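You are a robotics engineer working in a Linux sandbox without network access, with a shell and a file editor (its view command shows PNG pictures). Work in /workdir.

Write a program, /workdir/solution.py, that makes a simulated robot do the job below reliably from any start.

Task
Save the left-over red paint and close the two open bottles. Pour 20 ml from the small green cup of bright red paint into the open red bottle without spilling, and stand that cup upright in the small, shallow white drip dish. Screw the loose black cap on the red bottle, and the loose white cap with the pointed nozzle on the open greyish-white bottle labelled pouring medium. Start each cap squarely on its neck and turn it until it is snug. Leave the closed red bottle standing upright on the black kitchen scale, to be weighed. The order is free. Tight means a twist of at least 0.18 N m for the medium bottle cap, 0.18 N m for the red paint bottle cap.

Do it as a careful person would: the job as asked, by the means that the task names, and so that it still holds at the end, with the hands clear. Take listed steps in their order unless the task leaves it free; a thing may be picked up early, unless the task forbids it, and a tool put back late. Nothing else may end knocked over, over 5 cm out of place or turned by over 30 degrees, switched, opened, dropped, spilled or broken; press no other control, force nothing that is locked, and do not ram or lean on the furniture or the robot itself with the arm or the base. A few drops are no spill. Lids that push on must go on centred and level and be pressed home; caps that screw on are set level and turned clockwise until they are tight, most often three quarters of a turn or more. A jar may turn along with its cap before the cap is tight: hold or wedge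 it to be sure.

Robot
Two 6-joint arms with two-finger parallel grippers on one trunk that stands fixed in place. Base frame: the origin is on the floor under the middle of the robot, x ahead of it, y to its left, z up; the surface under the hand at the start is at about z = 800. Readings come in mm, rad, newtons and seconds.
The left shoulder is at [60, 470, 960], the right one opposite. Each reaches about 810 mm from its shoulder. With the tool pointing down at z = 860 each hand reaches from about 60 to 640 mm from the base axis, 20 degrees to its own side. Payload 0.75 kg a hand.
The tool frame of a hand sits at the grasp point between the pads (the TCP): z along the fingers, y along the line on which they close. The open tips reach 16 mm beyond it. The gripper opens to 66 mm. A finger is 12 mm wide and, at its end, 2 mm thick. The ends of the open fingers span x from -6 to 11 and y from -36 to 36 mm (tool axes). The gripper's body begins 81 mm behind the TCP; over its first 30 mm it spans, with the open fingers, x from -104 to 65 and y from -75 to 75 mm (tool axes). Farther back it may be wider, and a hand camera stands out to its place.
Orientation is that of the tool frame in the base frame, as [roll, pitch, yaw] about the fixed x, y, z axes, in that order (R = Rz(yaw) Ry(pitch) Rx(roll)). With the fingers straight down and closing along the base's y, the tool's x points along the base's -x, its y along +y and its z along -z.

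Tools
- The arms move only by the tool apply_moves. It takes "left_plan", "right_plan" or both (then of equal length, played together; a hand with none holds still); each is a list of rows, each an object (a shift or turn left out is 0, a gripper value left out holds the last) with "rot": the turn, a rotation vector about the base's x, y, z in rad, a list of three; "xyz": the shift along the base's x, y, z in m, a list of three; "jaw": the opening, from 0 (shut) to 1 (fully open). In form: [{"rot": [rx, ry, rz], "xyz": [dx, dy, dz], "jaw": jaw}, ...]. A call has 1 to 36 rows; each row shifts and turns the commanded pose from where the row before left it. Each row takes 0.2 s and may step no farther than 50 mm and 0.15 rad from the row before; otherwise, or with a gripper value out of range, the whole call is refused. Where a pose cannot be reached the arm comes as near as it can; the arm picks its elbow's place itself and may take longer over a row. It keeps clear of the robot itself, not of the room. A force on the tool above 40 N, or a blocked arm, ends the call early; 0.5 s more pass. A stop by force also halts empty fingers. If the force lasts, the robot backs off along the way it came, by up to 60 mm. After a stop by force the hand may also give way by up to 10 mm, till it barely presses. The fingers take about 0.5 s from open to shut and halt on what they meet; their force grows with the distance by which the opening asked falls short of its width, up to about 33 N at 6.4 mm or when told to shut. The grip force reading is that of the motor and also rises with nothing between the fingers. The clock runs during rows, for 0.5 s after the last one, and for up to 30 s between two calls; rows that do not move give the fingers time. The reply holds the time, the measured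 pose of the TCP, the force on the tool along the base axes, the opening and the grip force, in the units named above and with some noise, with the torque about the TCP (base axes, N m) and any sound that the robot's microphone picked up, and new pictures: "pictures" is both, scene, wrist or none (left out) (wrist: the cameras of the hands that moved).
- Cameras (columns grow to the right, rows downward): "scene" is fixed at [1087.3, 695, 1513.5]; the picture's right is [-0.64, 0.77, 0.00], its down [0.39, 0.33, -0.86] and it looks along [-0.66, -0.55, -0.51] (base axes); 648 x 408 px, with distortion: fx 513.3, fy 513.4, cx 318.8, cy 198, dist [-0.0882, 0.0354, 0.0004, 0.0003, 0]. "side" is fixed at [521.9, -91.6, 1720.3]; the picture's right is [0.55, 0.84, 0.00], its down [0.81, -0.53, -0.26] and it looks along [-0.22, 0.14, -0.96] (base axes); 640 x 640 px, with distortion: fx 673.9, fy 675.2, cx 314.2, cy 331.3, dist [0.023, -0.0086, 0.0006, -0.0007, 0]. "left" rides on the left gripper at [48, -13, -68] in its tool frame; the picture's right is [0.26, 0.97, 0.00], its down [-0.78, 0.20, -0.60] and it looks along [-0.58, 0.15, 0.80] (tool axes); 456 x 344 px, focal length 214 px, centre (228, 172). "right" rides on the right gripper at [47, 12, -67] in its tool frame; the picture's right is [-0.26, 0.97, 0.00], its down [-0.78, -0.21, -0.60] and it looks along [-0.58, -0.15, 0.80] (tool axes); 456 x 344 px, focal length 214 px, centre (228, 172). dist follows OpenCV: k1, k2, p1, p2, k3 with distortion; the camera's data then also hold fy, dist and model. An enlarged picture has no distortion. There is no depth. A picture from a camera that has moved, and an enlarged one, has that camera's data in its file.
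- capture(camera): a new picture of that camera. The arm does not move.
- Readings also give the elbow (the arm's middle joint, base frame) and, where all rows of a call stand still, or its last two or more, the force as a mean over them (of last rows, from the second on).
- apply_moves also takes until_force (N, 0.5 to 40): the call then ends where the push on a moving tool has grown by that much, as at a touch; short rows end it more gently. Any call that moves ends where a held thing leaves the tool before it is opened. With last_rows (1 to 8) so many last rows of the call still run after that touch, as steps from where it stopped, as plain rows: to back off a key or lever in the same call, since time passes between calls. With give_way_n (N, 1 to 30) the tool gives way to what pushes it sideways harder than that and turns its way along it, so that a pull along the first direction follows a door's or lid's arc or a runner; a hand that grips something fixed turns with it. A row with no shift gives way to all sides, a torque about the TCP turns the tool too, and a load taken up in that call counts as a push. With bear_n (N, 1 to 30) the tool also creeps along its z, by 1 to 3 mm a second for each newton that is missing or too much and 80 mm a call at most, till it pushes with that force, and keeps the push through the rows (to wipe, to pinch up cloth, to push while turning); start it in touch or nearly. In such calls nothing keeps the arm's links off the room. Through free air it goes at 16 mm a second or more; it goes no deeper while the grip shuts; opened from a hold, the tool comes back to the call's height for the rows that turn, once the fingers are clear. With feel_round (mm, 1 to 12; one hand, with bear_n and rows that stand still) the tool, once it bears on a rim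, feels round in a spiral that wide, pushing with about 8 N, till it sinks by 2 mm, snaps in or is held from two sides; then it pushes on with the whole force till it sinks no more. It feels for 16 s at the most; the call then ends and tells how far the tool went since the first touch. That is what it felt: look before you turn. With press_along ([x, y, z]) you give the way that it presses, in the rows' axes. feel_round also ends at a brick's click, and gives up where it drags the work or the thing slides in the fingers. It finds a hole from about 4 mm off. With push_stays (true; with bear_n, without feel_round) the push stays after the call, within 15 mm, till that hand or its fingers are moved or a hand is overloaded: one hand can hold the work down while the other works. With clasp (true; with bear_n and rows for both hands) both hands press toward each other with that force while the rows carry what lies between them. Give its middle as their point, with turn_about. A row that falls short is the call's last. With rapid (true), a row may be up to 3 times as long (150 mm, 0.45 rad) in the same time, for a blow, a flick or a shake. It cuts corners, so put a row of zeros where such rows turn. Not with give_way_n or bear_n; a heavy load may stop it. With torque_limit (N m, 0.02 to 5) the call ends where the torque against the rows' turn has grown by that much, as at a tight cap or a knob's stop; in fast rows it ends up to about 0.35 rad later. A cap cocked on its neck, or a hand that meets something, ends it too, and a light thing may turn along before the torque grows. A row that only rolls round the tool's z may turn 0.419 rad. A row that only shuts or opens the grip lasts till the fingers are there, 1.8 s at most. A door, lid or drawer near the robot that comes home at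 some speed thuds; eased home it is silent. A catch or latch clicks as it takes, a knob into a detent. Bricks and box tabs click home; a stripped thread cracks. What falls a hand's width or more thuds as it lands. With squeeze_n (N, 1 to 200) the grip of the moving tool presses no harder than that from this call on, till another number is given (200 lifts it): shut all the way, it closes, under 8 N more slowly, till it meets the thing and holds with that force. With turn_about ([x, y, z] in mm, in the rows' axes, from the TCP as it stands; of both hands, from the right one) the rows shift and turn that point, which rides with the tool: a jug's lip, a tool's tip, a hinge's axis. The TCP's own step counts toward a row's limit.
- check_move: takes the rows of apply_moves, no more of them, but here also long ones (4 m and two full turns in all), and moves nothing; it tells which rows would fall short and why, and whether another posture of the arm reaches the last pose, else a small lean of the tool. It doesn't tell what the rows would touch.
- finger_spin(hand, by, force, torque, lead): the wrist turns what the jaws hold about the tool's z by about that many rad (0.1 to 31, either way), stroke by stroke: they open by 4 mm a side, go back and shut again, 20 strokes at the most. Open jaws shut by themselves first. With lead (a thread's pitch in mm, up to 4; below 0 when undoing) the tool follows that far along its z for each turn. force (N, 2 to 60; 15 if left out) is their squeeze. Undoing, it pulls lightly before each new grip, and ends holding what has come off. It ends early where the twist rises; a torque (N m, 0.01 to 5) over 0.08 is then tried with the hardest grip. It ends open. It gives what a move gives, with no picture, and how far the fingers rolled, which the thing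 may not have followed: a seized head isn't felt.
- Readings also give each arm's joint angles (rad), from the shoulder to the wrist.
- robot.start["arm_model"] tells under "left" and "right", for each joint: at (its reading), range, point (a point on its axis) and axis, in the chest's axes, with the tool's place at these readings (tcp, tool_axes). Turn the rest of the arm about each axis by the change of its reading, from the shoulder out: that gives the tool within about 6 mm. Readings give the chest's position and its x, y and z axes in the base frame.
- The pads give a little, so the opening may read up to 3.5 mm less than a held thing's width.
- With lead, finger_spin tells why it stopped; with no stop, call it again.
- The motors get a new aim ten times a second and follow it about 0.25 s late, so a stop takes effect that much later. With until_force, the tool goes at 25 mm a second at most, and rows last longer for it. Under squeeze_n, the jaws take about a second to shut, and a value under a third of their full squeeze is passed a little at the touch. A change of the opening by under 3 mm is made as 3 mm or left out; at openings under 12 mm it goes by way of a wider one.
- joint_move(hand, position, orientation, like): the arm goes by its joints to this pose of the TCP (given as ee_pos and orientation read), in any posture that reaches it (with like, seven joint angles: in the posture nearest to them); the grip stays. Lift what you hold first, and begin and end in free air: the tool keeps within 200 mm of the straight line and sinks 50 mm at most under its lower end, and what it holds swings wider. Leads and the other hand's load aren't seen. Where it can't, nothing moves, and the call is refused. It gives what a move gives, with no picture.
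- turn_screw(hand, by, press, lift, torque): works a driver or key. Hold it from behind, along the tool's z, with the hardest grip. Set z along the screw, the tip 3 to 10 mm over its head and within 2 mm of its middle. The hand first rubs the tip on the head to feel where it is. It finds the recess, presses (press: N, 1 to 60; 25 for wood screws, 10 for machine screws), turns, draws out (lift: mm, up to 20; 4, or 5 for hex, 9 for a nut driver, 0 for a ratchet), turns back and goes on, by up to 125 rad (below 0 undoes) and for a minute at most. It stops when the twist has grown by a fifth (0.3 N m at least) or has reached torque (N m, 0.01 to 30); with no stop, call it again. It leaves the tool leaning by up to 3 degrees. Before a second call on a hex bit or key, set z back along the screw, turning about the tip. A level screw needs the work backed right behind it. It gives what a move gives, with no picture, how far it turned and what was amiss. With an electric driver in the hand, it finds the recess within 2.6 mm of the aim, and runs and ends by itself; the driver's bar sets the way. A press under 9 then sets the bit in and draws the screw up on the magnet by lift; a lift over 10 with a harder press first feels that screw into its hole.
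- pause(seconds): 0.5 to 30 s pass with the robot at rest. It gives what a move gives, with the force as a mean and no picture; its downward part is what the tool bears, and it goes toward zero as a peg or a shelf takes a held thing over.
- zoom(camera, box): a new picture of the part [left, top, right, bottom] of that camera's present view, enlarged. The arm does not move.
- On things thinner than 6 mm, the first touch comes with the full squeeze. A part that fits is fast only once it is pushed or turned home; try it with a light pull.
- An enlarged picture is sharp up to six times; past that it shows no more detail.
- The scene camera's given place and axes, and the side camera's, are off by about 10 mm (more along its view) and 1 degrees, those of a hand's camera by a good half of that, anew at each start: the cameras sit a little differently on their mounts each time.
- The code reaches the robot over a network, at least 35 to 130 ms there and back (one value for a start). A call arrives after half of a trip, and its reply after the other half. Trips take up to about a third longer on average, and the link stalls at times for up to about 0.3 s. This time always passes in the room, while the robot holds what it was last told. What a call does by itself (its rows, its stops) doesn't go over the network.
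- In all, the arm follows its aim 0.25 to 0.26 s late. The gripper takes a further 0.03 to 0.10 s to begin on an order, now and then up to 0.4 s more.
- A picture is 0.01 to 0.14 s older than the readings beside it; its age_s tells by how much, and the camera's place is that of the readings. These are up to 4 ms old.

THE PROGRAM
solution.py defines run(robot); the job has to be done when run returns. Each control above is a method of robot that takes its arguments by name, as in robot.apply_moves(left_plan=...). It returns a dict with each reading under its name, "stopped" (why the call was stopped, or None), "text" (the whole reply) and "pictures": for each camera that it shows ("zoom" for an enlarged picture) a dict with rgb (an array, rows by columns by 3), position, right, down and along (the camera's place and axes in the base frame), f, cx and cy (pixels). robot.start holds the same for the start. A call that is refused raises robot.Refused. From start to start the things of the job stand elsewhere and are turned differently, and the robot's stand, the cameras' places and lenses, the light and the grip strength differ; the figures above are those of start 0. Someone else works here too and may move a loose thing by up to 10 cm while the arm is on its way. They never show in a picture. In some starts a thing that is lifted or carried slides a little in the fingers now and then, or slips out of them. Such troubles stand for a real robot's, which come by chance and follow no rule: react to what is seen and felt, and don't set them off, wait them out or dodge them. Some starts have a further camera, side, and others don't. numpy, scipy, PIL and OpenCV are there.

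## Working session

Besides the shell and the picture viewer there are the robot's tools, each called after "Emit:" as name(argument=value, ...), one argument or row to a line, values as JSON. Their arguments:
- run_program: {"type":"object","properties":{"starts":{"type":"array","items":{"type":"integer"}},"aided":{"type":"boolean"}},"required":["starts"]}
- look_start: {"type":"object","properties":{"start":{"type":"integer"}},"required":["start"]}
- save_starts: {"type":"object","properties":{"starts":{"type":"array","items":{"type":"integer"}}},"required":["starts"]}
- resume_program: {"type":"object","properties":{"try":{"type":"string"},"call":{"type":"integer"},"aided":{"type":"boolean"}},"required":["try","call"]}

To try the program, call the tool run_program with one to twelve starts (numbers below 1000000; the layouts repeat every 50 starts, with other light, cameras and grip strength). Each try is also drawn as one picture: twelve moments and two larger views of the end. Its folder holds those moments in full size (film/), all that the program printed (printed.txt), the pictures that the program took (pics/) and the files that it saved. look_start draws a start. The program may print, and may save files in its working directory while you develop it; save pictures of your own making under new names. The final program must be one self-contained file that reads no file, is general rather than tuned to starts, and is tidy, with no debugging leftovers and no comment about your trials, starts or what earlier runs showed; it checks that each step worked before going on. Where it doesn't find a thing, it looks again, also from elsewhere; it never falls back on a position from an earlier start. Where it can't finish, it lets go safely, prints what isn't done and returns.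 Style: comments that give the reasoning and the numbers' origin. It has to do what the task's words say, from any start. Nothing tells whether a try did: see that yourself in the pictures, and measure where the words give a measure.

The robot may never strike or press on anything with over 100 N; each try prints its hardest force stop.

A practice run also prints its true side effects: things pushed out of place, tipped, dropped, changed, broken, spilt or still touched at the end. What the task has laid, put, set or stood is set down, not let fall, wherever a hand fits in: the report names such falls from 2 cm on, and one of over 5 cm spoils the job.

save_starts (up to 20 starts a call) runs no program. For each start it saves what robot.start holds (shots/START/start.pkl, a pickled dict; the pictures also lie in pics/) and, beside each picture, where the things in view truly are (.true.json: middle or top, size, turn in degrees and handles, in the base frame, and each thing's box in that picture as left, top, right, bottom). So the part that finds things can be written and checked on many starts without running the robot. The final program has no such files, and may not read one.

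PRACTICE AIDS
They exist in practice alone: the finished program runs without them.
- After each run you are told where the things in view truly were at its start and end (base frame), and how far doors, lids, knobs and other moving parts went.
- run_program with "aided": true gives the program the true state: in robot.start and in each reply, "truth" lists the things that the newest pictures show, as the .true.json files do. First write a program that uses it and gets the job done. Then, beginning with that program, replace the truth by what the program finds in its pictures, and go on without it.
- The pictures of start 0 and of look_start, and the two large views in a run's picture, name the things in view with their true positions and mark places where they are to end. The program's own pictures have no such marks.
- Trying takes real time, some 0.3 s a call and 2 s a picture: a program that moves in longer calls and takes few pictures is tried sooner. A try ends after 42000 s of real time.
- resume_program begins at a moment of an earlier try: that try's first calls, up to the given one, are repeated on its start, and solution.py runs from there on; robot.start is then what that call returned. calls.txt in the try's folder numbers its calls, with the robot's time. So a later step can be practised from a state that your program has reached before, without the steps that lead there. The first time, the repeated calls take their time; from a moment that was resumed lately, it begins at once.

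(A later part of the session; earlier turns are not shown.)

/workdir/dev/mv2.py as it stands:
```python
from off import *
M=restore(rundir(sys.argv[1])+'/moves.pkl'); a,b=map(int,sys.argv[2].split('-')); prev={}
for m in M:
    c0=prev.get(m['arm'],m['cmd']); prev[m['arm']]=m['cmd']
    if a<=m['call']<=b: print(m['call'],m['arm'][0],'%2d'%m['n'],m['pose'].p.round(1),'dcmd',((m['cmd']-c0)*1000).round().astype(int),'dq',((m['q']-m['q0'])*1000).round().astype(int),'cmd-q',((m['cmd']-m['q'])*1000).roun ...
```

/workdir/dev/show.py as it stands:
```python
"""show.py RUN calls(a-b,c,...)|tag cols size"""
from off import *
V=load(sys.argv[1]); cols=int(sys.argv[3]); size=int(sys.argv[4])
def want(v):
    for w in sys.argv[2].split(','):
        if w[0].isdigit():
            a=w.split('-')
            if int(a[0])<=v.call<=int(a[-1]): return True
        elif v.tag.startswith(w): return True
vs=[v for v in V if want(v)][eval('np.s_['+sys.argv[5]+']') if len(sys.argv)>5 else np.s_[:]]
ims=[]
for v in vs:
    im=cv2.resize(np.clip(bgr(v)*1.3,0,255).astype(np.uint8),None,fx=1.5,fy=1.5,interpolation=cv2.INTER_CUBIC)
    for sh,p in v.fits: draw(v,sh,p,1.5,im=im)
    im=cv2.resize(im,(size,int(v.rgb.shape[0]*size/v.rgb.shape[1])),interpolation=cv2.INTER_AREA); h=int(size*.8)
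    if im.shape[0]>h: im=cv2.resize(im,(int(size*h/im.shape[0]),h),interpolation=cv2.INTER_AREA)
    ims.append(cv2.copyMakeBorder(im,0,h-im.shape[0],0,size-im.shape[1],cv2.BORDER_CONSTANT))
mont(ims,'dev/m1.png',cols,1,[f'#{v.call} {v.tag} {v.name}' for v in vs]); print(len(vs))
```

View /workdir/dev/m1.png

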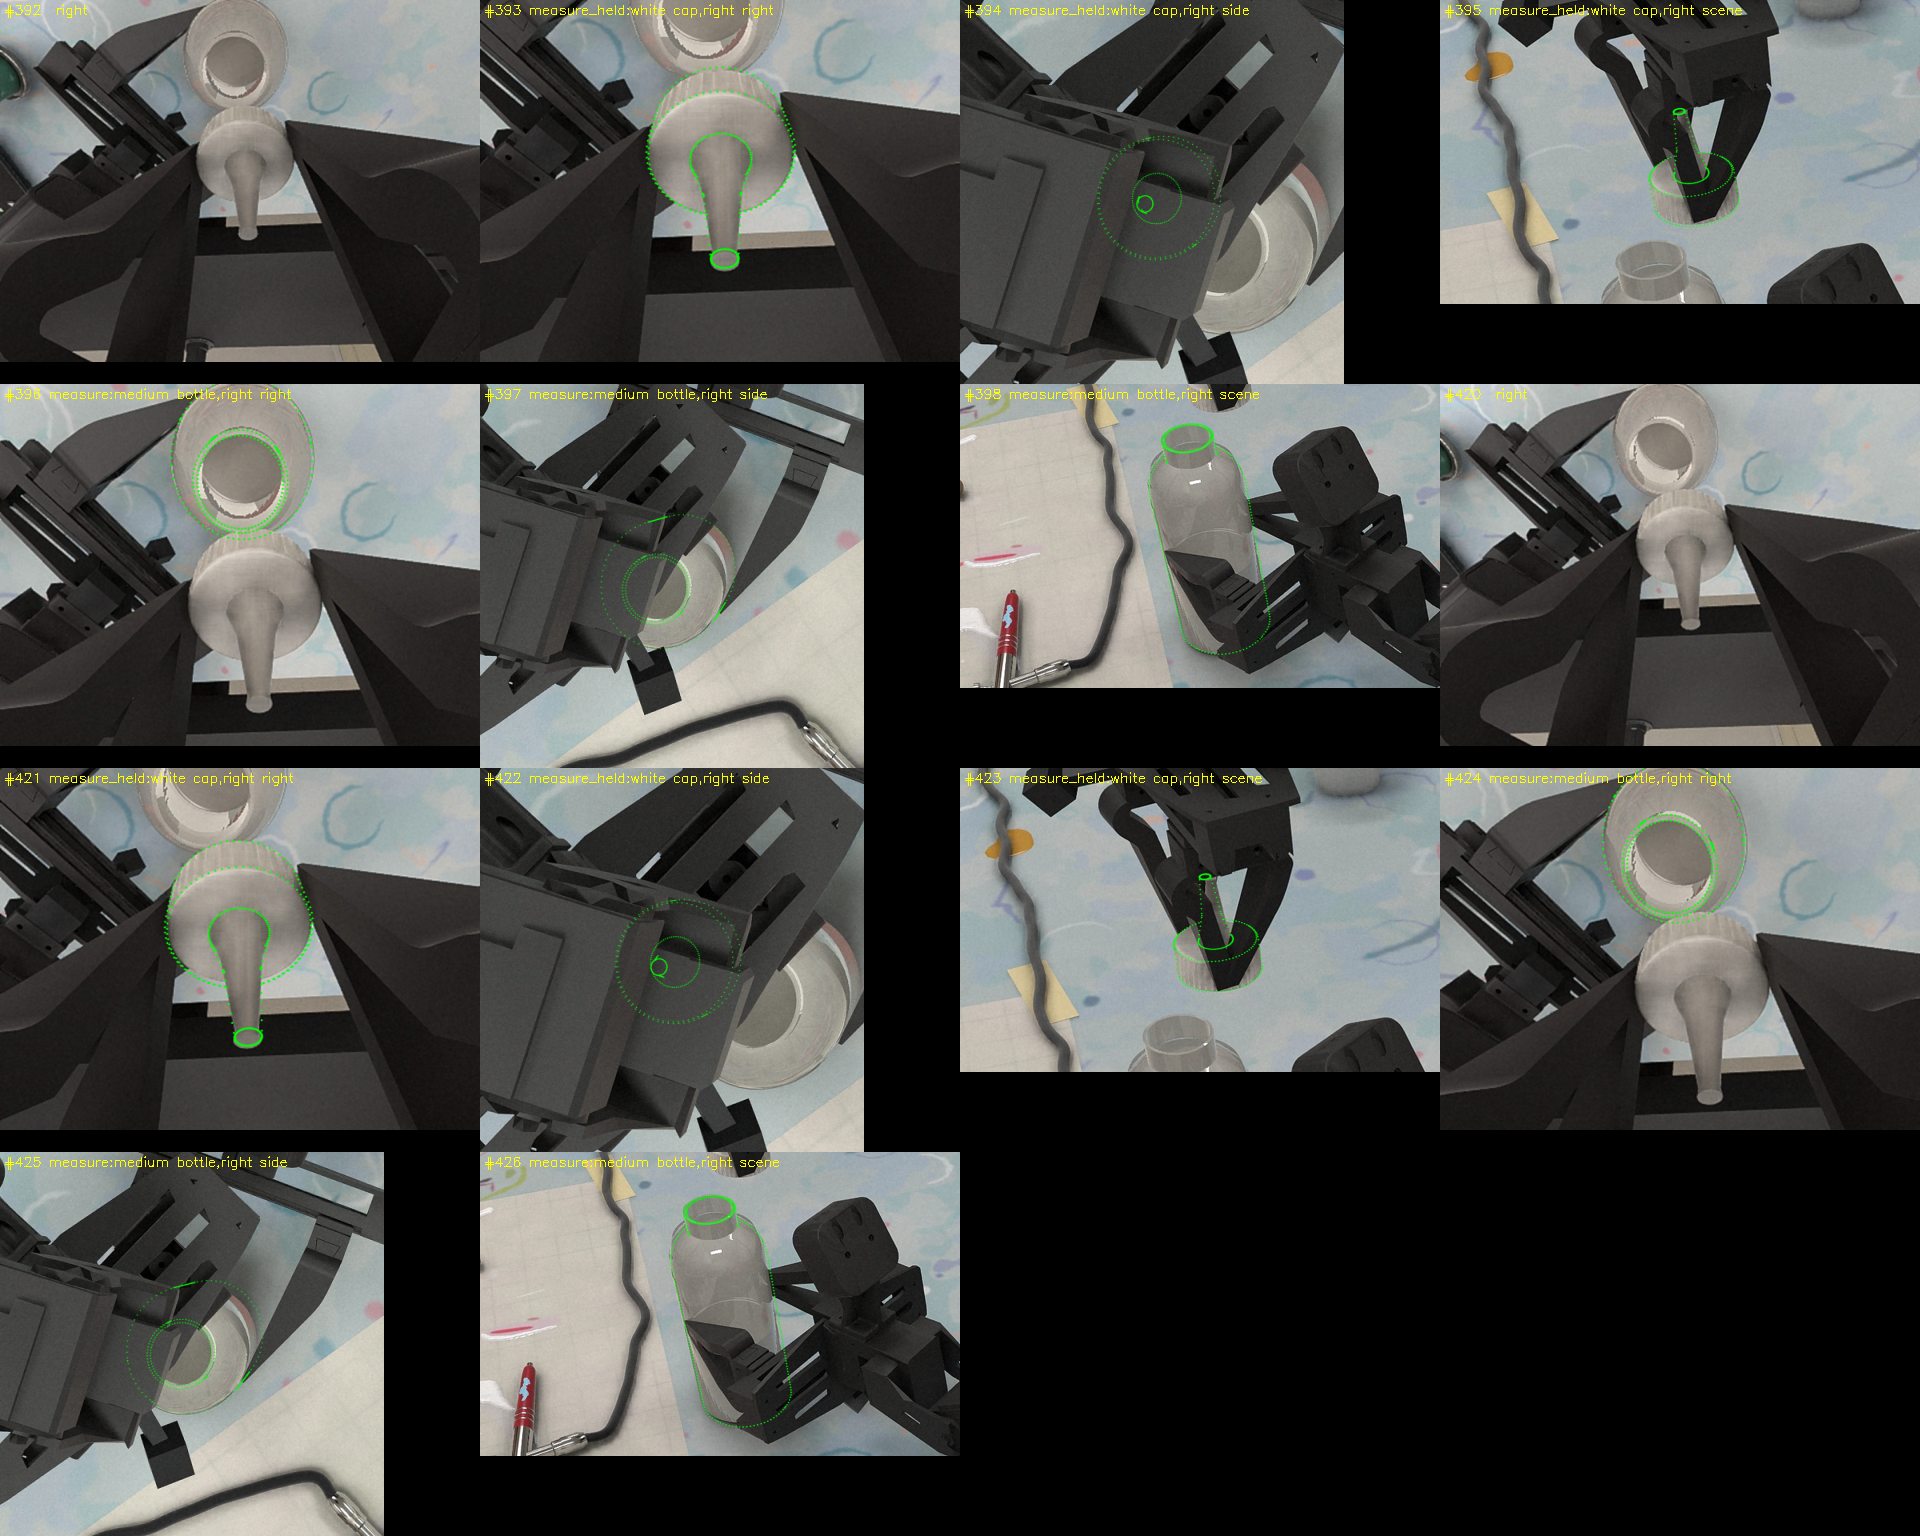

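```bash
cd /workdir; for r in runs/028* runs/029*; do echo $r; grep -E "measure_held" $r/notes.txt | sed -E 's/at \[[^]]*\] //' | cut -c1-170; done
```

```text
runs/028_start0
 130.8 #55 measure_held:red bottle,left moved [ 0.5 -0.3 -5.1] [-0.3 -0.7 -0. ] deg tilt 0.4 like 0.57 true-mine [-2.9  0.6 -0.1] tilt 1 
 202.4 #107 measure_held:cup,left,right moved [-0.9  1.3  0.5] [ 0.3 -0.8  0.3] deg tilt 0.8 like 0.57 true-mine [-5.4 -1.1 -0. ] tilt 0 
 279.8 #182 measure_held:cup,left moved [-0.4 -1.   0.3] [-0.9  0.6 -0. ] deg tilt 1.3 like 0.52 true-mine [-3.3 -3.   0.2] tilt 1 
 338.4 #220 measure_held:red bottle,left moved [-1.3 -1.2  0.1] [-0.3 -0.1 -0. ] deg tilt 0.6 like 0.47 true-mine [-4.3  1.1 -0.8] tilt 0 
 435.6 #282 measure_held:black cap,right moved [0.8 0.3 0.6] [ 0.1 -1.5  0. ] deg tilt 0.7 like 0.22 true-mine [-5.3  2.3 -0.1] tilt 1 
 536.6 #341 measure_held:red bottle,left moved [ 0.3 -0.  -0.2] [ 0.2 -0.1  0. ] deg tilt 0.5 like 0.52 true-mine [-3.1  0.2 -2.3] tilt 1 
 589.6 #376 measure_held:medium bottle,right moved [1.1 2.3 0.4] [0. 0. 0.] deg tilt 0.6 like 0.35 true-mine [-5.9  0.3 -0. ] tilt 1 
 663.5 #424 measure_held:white cap,right moved [ 0.9  0.3 -0.2] [ 0.   0.1 -0. ] deg tilt 0.5 like 0.38 true-mine [-6.1 -0.1 -0.3] tilt 1 
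runs/028_start7
 127.3 #53 measure_held:red bottle,left moved [ 0.1 -0.3 -0. ] [-0.  -0.1 -0. ] deg tilt 0.4 like 0.56 true-mine [-2.8  1.3 -0.8] tilt 0 
 212.0 #108 measure_held:cup,left,right moved [-1.7  1.1  0.3] [ 0.3 -1.4 -1.4] deg tilt 1.4 like 0.52 true-mine [-1.1 -0.1 -0.2] tilt 0 
 270.2 #168 measure_held:cup,left moved [-0.5 -0.  -0.4] [-0.9  0.8  0.7] deg tilt 1.6 like 0.45 true-mine [-1.3  1.2  0.4] tilt 2 
 346.3 #228 measure_held:cup,left,right moved [ 0.7 -0.7  0.7] [-0.1 -0.6  2.1] deg tilt 0.7 like 0.54 true-mine [-1.9 -0.2 -0. ] tilt 0 
 422.7 #300 measure_held:cup,left moved [-0.5 -0.  -0.6] [ 0.   0.2 -0.2] deg tilt 0.2 like 0.50 true-mine [-1.9  0.3  0.1] tilt 0 
 476.1 #340 measure_held:cup,left moved [-0.   0.1  0.5] [0.3 0.3 0.1] deg tilt 0.6 like 0.50 true-mine [-2.1 -0.7 -0.8] tilt 0 
 530.5 #375 measure_held:red bottle,left moved [ 0.  -2.1 -0.7] [-0.2  0.4 -0. ] deg tilt 0.1 like 0.33 true-mine [-3.9  2.1  0.2] tilt 1 
 614.0 #427 measure_held:black cap,right moved [ 0.6  0.5 -0.5] [ 0.3 -0.7  0. ] deg tilt 0.6 like 0.35 true-mine [-2.6  1.7  0.6] tilt 1 
 702.8 #480 measure_held:red bottle,left moved [0.7 1.  0.6] [ 0.7 -0.4 -0. ] deg tilt 1.0 like 0.47 true-mine [-2.2  1.3 -2.1] tilt 1 
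 748.2 #514 measure_held:medium bottle,right moved [ 0.  -0.8  1.3] [ 0.2 -0.4  0. ] deg tilt 0.7 like 0.36 true-mine [-3.5  0.7 -0.4] tilt 0 
 827.5 #565 measure_held:white cap,right moved [1.6 0.  0.2] [-0.1  0.3  0. ] deg tilt 0.6 like 0.26 true-mine [-4.1  0.8 -0.4] tilt 0 
runs/029_start60
 140.6 #57 measure_held:red bottle,left moved [ 0.3  1.3 -0.1] [ 0.2  0.5 -0. ] deg tilt 0.8 like 0.47 true-mine [ 1.7  0.6 -0.2] tilt 1 
 227.2 #102 measure_held:cup,left,right moved [0.2 1.6 0.6] [ 0.3  0.4 -0.4] deg tilt 0.5 like 0.55 true-mine [1.4 2.3 0. ] tilt 0 
 304.4 #171 measure_held:cup,left moved [-0.8  0.8 -0.9] [ 0.4 -0.2  0.5] deg tilt 0.5 like 0.44 true-mine [ 3.9  0.5 -0.3] tilt 1 
 357.8 #212 measure_held:cup,left moved [-0.5  0.7  1. ] [-0.5  1.  -0. ] deg tilt 1.1 like 0.51 true-mine [4.4 0.1 0.4] tilt 0 
 422.2 #250 measure_held:black cap,right moved [-0.2 -0.  -0.1] [-0.2  1.7 -0. ] deg tilt 1.5 like 0.51 true-mine [ 2.5 -0.3 -0.1] tilt 0 
 470.2 #282 measure_held:red bottle,left moved [-0.3 -0.  -1.1] [0.2 0.5 0. ] deg tilt 0.8 like 0.50 true-mine [2.1 0.4 0.2] tilt 0 
 534.6 #324 measure_held:black cap,right moved [-0.2 -0.1  0.1] [ 0.3 -1.2 -0. ] deg tilt 0.7 like 0.16 true-mine [ 2.  -0.3 -0.4] tilt 0 
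 629.8 #380 measure_held:red bottle,left moved [0.2 0.8 0.7] [-0.1  0.2  0. ] deg tilt 0.5 like 0.47 true-mine [ 1.   0.7 -1.8] tilt 0 
 704.4 #425 measure_held:white cap,right moved [ 0.6 -0.3  1.1] [-0.3 -0.4  0. ] deg tilt 1.0 like 0.36 true-mine [ 0.8  0.1 -0.4] tilt 1 
runs/029_start61
 136.6 #53 measure_held:red bottle,left moved [0.5 0.1 0.1] [-0.2  0.6 -0. ] deg tilt 0.8 like 0.55 true-mine [-1.   0.4  0.2] tilt 0 
 232.1 #103 measure_held:cup,left,right moved [2.2 0.4 1.1] [ 1.3 -1.   1.4] deg tilt 2.3 like 0.53 true-mine [-0.5  2.8 -0.5] tilt 1 
 320.8 #183 measure_held:cup,left moved [ 0.4 -2.   1.6] [-3.4  0.8 -1.6] deg tilt 3.3 like 0.48 true-mine [ 0.5  2.7 -0.6] tilt 3 
 385.0 #216 measure_held:black cap,left moved [1.1 0.4 0.6] [ 1.3 -0.3 -0. ] deg tilt 1.1 like 0.51 true-mine [1.4 1.  0.2] tilt 0 
 453.7 #263 measure_held:red bottle,left moved [ 0.7  0.4 -0. ] [-0.2  0.3  0. ] deg tilt 0.4 like 0.54 true-mine [ 1.5 -0.2 -0.1] tilt 0 
 541.3 #317 measure_held:black cap,right moved [-1.7 -0.5 -0.5] [-1.  -0.6  0. ] deg tilt 1.4 like 0.38 true-mine [ 2.4 -0.4 -0.5] tilt 1 
 633.4 #374 measure_held:red bottle,left moved [0.5 0.8 0.8] [-0.2  0.1 -0. ] deg tilt 0.4 like 0.51 true-mine [-0.2  0.7 -1.9] tilt 1 
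 735.9 #444 measure_held:medium bottle,right moved [0.  0.6 1.1] [ 0.3 -0.2  0. ] deg tilt 0.1 like 0.36 true-mine [ 1.9  0.8 -1.5] tilt 0 
 832.0 #509 measure_held:white cap,right moved [-0.4 -0.3  0.4] [-0.5  0.   0. ] deg tilt 0.8 like 0.33 true-mine [ 0.9  0.4 -1.2] tilt 0 
 877.8 #530 measure_held:white cap,right moved [0.4 0.  0.2] [ 0.4 -0.7  0. ] deg tilt 0.5 like 0.29 true-mine [ 1.  -0.1 -0.5] tilt 1 
runs/029_start62
 144.6 #60 measure_held:red bottle,left moved [ 1.3 -0.7 -0.4] [-0.1  0.  -0. ] deg tilt 0.5 like 0.44 true-mine [-0.2  2.6 -0.4] tilt 1 
 218.9 #112 measure_held:cup,left,right moved [ 0.1  0.1 -0.1] [-0.5 -0.1 -0.3] deg tilt 0.3 like 0.57 true-mine [-1.9  2.5  0.3] tilt 0 
 299.8 #191 measure_held:cup,left moved [0.7 1.5 0.1] [-1.1  1.8 -1.5] deg tilt 2.4 like 0.44 true-mine [-0.6  1.7  1.3] tilt 1 
 360.9 #232 measure_held:red bottle,left moved [-0.8  0.3 -4.6] [0.4 0.8 0. ] deg tilt 1.3 like 0.49 true-mine [ 1.2  2.6 -0.3] tilt 1 
 449.9 #293 measure_held:black cap,right moved [-3.2 -1.9  0.1] [-0.7  1.7 -0. ] deg tilt 2.1 like 0.39 true-mine [ 0.8  1.8 -0.7] tilt 4 
 465.2 #302 measure_held:black cap,right moved [-0.6 -0.1 -0.4] [-0.1  0.1 -0. ] deg tilt 0.2 like 0.44 true-mine [1.  1.4 0.7] tilt 7 
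 551.3 #357 measure_held:black cap,right moved [-1.2 -0.7  0.3] [ 1.1  0.6 -0. ] deg tilt 1.1 like 0.35 true-mine [ 1.7  2.6 -0.1] tilt 1 
 632.8 #407 measure_held:red bottle,left moved [0.5 0.2 0.1] [-0. -0.  0.] deg tilt 0.2 like 0.45 true-mine [-0.3  2.7 -1.4] tilt 0 
 685.7 #444 measure_held:medium bottle,right moved [ 0.5 -0.4 -0.6] [-0.3  0.1 -0. ] deg tilt 0.3 like 0.33 true-mine [1.5 4.6 0.2] tilt 0 
 766.2 #499 measure_held:white cap,right moved [-1.2 -0.7  0.4] [-0.6  2.3  0. ] deg tilt 2.3 like 0.29 true-mine [ 1.5  2.8 -0.1] tilt 3 
runs/029_start63
 146.7 #59 measure_held:red bottle,left moved [ 0.1 -0.2 -0.1] [ 0.7 -0.7  0. ] deg tilt 1.2 like 0.53 true-mine [-1.4  5.6 -0.4] tilt 1 
 236.1 #118 measure_held:cup,left,right moved [-1.8  0.1  0. ] [-0.  -0.4  0.4] deg tilt 0.8 like 0.59 true-mine [-2.8  4.3  0.2] tilt 1 
 323.1 #194 measure_held:cup,left moved [-0.3 -0.1  0.4] [-0.3  0.4 -0.9] deg tilt 0.1 like 0.52 true-mine [-1.4  4.  -0.6] tilt 0 
 381.9 #237 measure_held:cup,left moved [ 1.1 -1.9  2.6] [2.3 1.  0.9] deg tilt 2.9 like 0.45 true-mine [-3.   5.2 -2.6] tilt 1 
 452.0 #281 measure_held:red bottle,left moved [-0.2 -0.8 -0.1] [ 0.3 -0.2 -0. ] deg tilt 0.7 like 0.39 true-mine [ 0.9  4.2 -0.1] tilt 1 
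 553.1 #349 measure_held:black cap,right moved [ 0.9 -0.3  0.2] [-0.9 -1.5 -0. ] deg tilt 2.1 like 0.37 true-mine [0.8 4.8 0.2] tilt 1 
 560.6 #357 measure_held:black cap,right moved [ 0.2  0.  -0.4] [-0.2 -1.3 -0. ] deg tilt 1.4 like 0.44 true-mine [ 1.7  4.2 -0.1] tilt 2 
 681.7 #431 measure_held:black cap,right moved [1.4 0.1 0.7] [ 0.1 -0.5 -0. ] deg tilt 0.9 like 0.38 true-mine [ 0.1  4.8 -0.5] tilt 0 
 766.7 #481 measure_held:red bottle,left moved [-0.3  0.3  0.4] [ 0.3  0.1 -0. ] deg tilt 0.4 like 0.49 true-mine [-2.5  5.9 -1.9] tilt 0 
 838.3 #521 measure_held:medium bottle,right moved [0.5 0.5 1. ] [-0.3  0.  -0. ] deg tilt 0.1 like 0.35 true-mine [ 1.4  5.6 -0.3] tilt 0 
 945.3 #582 measure_held:white cap,right moved [0.4 0.8 0.2] [ 0.5 -1.7 -0. ] deg tilt 1.8 like 0.34 true-mine [ 2.1  5.8 -0.7] tilt 0 
runs/029_start64
 142.1 #58 measure_held:red bottle,left moved [ 0.1  1.4 -0.9] [-0.   0.1 -0. ] deg tilt 0.4 like 0.54 true-mine [-9.  10.1 -0. ] tilt 1 
 237.8 #105 measure_held:cup,left,right moved [-0.5  0.5  0.1] [0.1 1.2 1.9] deg tilt 1.7 like 0.56 true-mine [-9.5 11.9 -0.1] tilt 0 
 322.8 #184 measure_held:cup,left moved [1.4 0.4 0.1] [ 2.2  1.2 -1.5] deg tilt 2.3 like 0.50 true-mine [-7.8 13.2  0.1] tilt 2 
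 377.0 #218 measure_held:red bottle,left moved [-0.   0.8 -0.3] [ 0.1  0.3 -0. ] deg tilt 0.2 like 0.41 true-mine [-6.2  8.5 -0.3] tilt 0 
 446.0 #261 measure_held:black cap,right moved [ 0.4 -0.2  0.5] [ 3.2 -2.1  0. ] deg tilt 3.7 like 0.40 true-mine [-6.2  8.2 -0.2] tilt 0 
 531.2 #312 measure_held:red bottle,left moved [0.2 0.5 0.2] [0.2 0.7 0. ] deg tilt 0.6 like 0.50 true-mine [-9.2 10.3 -1. ] tilt 0 
 586.6 #349 measure_held:medium bottle,right moved [0.3 0.2 0.9] [ 0.3 -0.1  0. ] deg tilt 0.0 like 0.33 true-mine [-4.3 12.2  0.8] tilt 0 
 659.1 #395 measure_held:white cap,right moved [ 0.6 -0.5  0.4] [0.1 1.  0. ] deg tilt 0.6 like 0.26 true-mine [-4.9 11.2  0.1] tilt 1 
 711.8 #423 measure_held:white cap,right moved [-0.   0.4  0.6] [ 1.6 -1.7 -0. ] deg tilt 1.4 like 0.26 true-mine [-5.5 11.2 -1.3] tilt 4 
runs/029_start65
 137.9 #54 measure_held:red bottle,left moved [-0.2  0.9 -0.5] [ 0.7 -0.1 -0. ] deg tilt 1.1 like 0.53 true-mine [ 5.8 -0.4 -0.5] tilt 1 
 205.0 #96 measure_held:cup,left,right moved [-1.3 -0.9  0.1] [ 0.8 -2.2  1.1] deg tilt 2.4 like 0.54 true-mine [ 4.6 -1.6  0.3] tilt 2 
 280.3 #165 measure_held:cup,left moved [-0.3  3.9  4.7] [ 7.8  2.1 -5.6] deg tilt 8.5 like 0.48 true-mine [ 4.6 -2.5  2.1] tilt 8 
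 348.1 #211 measure_held:red bottle,left moved [-1.3 -1.4 -0.3] [ 0.3  0.2 -0. ] deg tilt 0.4 like 0.35 true-mine [ 3.5  0.4 -0. ] tilt 0 
 427.6 #262 measure_held:black cap,right moved [-0.1 -0.6 -0.3] [-1.9 -0.7  0. ] deg tilt 1.6 like 0.31 true-mine [4.1 0.  0.2] tilt 1 
 517.1 #316 measure_held:red bottle,left moved [-0.6  0.2 -0.2] [ 0.7 -0.3  0. ] deg tilt 0.8 like 0.49 true-mine [ 5.3 -0.7 -1.4] tilt 1 
 580.1 #359 measure_held:medium bottle,right moved [1.  0.1 0.6] [ 0.  -0.4  0. ] deg tilt 0.5 like 0.35 true-mine [ 3.4  0.3 -1.1] tilt 1 
 674.5 #423 measure_held:white cap,right moved [-1.9 -1.3 -0.1] [-4.5  9.2 -0. ] deg tilt 11.3 like 0.29 true-mine [ 2.6 -0.1  0.3] tilt 10 
 682.1 #431 measure_held:white cap,right moved [-0.1 -0.2 -0.3] [ 0.6 -1.2 -0. ] deg tilt 1.6 like 0.24 true-mine [ 2.9 -0.3 -0.5] tilt 2 
 796.3 #498 measure_held:white cap,right moved [ 0.5 -0.   0.1] [-0.5  1.2 -0. ] deg tilt 1.4 like 0.31 true-mine [ 2.8 -0.3 -0.4] tilt 0 
```

```bash
cd /workdir; python3 dev/mv2.py 029_start64 441-446 | cut -c1-200; echo; python3 dev/mv2.py 029_start64 276-281 | cut -c1-200; echo; python3 dev/mv2.py 029_start61 332-337 | cut -c1-200; echo;  python3 dev/mv2.py 029_start61 547-552 | cut -c1-200; grep -E "^(441|406|405) " runs/029_start64/calls.txt | cut -c1-400
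```

```text
442 r  4 [ 483.4 -157.8  963.8] dcmd [  -6  -12   27   14  -29 2304] dq [  1   1   1   0  -3 -14] cmd-q [-15 -44 -33 -15  16  16]
443 r 10 [ 480.7 -157.5 1023. ] dcmd [   5  104 -370   -1  292  -20] dq [   3   65 -317    1  274  -13] cmd-q [-13  -6 -86 -16  34  10]
444 r 16 [ 290.2 -466.8 1124.2] dcmd [ -649 -1130  1186    24  -111 -2080] dq [ -583 -1163  1201   -39  -136 -2032] cmd-q [ -80   27 -100   47   59  -38]
446 l  4 [ 479.6 -153.3  884.2] dcmd [0 0 0 0 0 0] dq [ 0  0  1  4  0 -3] cmd-q [ -4 -13  -2  -8  -6   3]

277 r  4 [303.6  18.3 952.2] dcmd [  -1  -15   41   11  -43 2409] dq [  0  -1   1  -3  -2 -13] cmd-q [  0 -33   2   2   1  13]
278 r  8 [301.3  15.8 989.3] dcmd [   1   14 -133    0  137   -1] dq [   1    2 -128    2  137   -6] cmd-q [  0 -22  -3   0   1  17]
279 r 22 [ 299.6 -468.  1123.1] dcmd [-1117 -1045   928    14   179 -2196] dq [-1102 -1047   941     8   158 -2177] cmd-q [-15 -20 -17   6  22  -1]
281 l  4 [303.4  25.7 884.8] dcmd [0 0 0 0 0 0] dq [ 0 -1  0  0  2 -2] cmd-q [ 2 -8  0  3 -4  2]

333 r  4 [276.9  27.1 955.8] dcmd [  -5  -13   31   11  -27 2220] dq [ 0 -1  4  2 -3  0] cmd-q [ -2 -31  -4  -3   3  -4]
334 r  8 [276.   24.1 992. ] dcmd [   1   20 -141    0  138   -1] dq [   0   10 -140   -1  143    0] cmd-q [ -1 -21  -5  -2  -2  -5]
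335 r 22 [ 300.9 -469.5 1125.6] dcmd [-1169 -1055   959    15   128 -2028] dq [-1157 -1061   972     7   108 -2015] cmd-q [-13 -15 -18   7  19 -17]
337 l  4 [273.8  36.6 885. ] dcmd [0 0 0 0 0 0] dq [ 0 -1  1  0  1  0] cmd-q [-1 -1  0 -1 -4  3]

548 r  4 [ 395.1 -110.8  965.3] dcmd [   1   -1   10    7  -21 2228] dq [ 0  0 -1  1  6 -7] cmd-q [-11 -48  -6  -7  -5   7]
549 r 10 [ 391.2 -112.1 1028.7] dcmd [   5   10 -212    0  226  -11] dq [   4  -12 -193    0  215  -11] cmd-q [ -9 -27 -25  -7   7   8]
550 r 17 [ 289.4 -469.8 1120.9] dcmd [ -836  -839   698    22   171 -2020] dq [ -801  -873   743   -15   129 -1992] cmd-q [-44   7 -70  30  49 -21]
552 l  4 [ 391.5 -105.1  885. ] dcmd [0 0 0 0 0 0] dq [0 0 0 0 0 0] cmd-q [ 0 -6 -5 -6  4 10]
405 675.5 s apply_moves
406 692.7 s apply_moves
441 750.5 s apply_moves
```

```bash
cd /workdir; python3 dev/show.py 029_start60 321-327 4 480
```

```text
7
```

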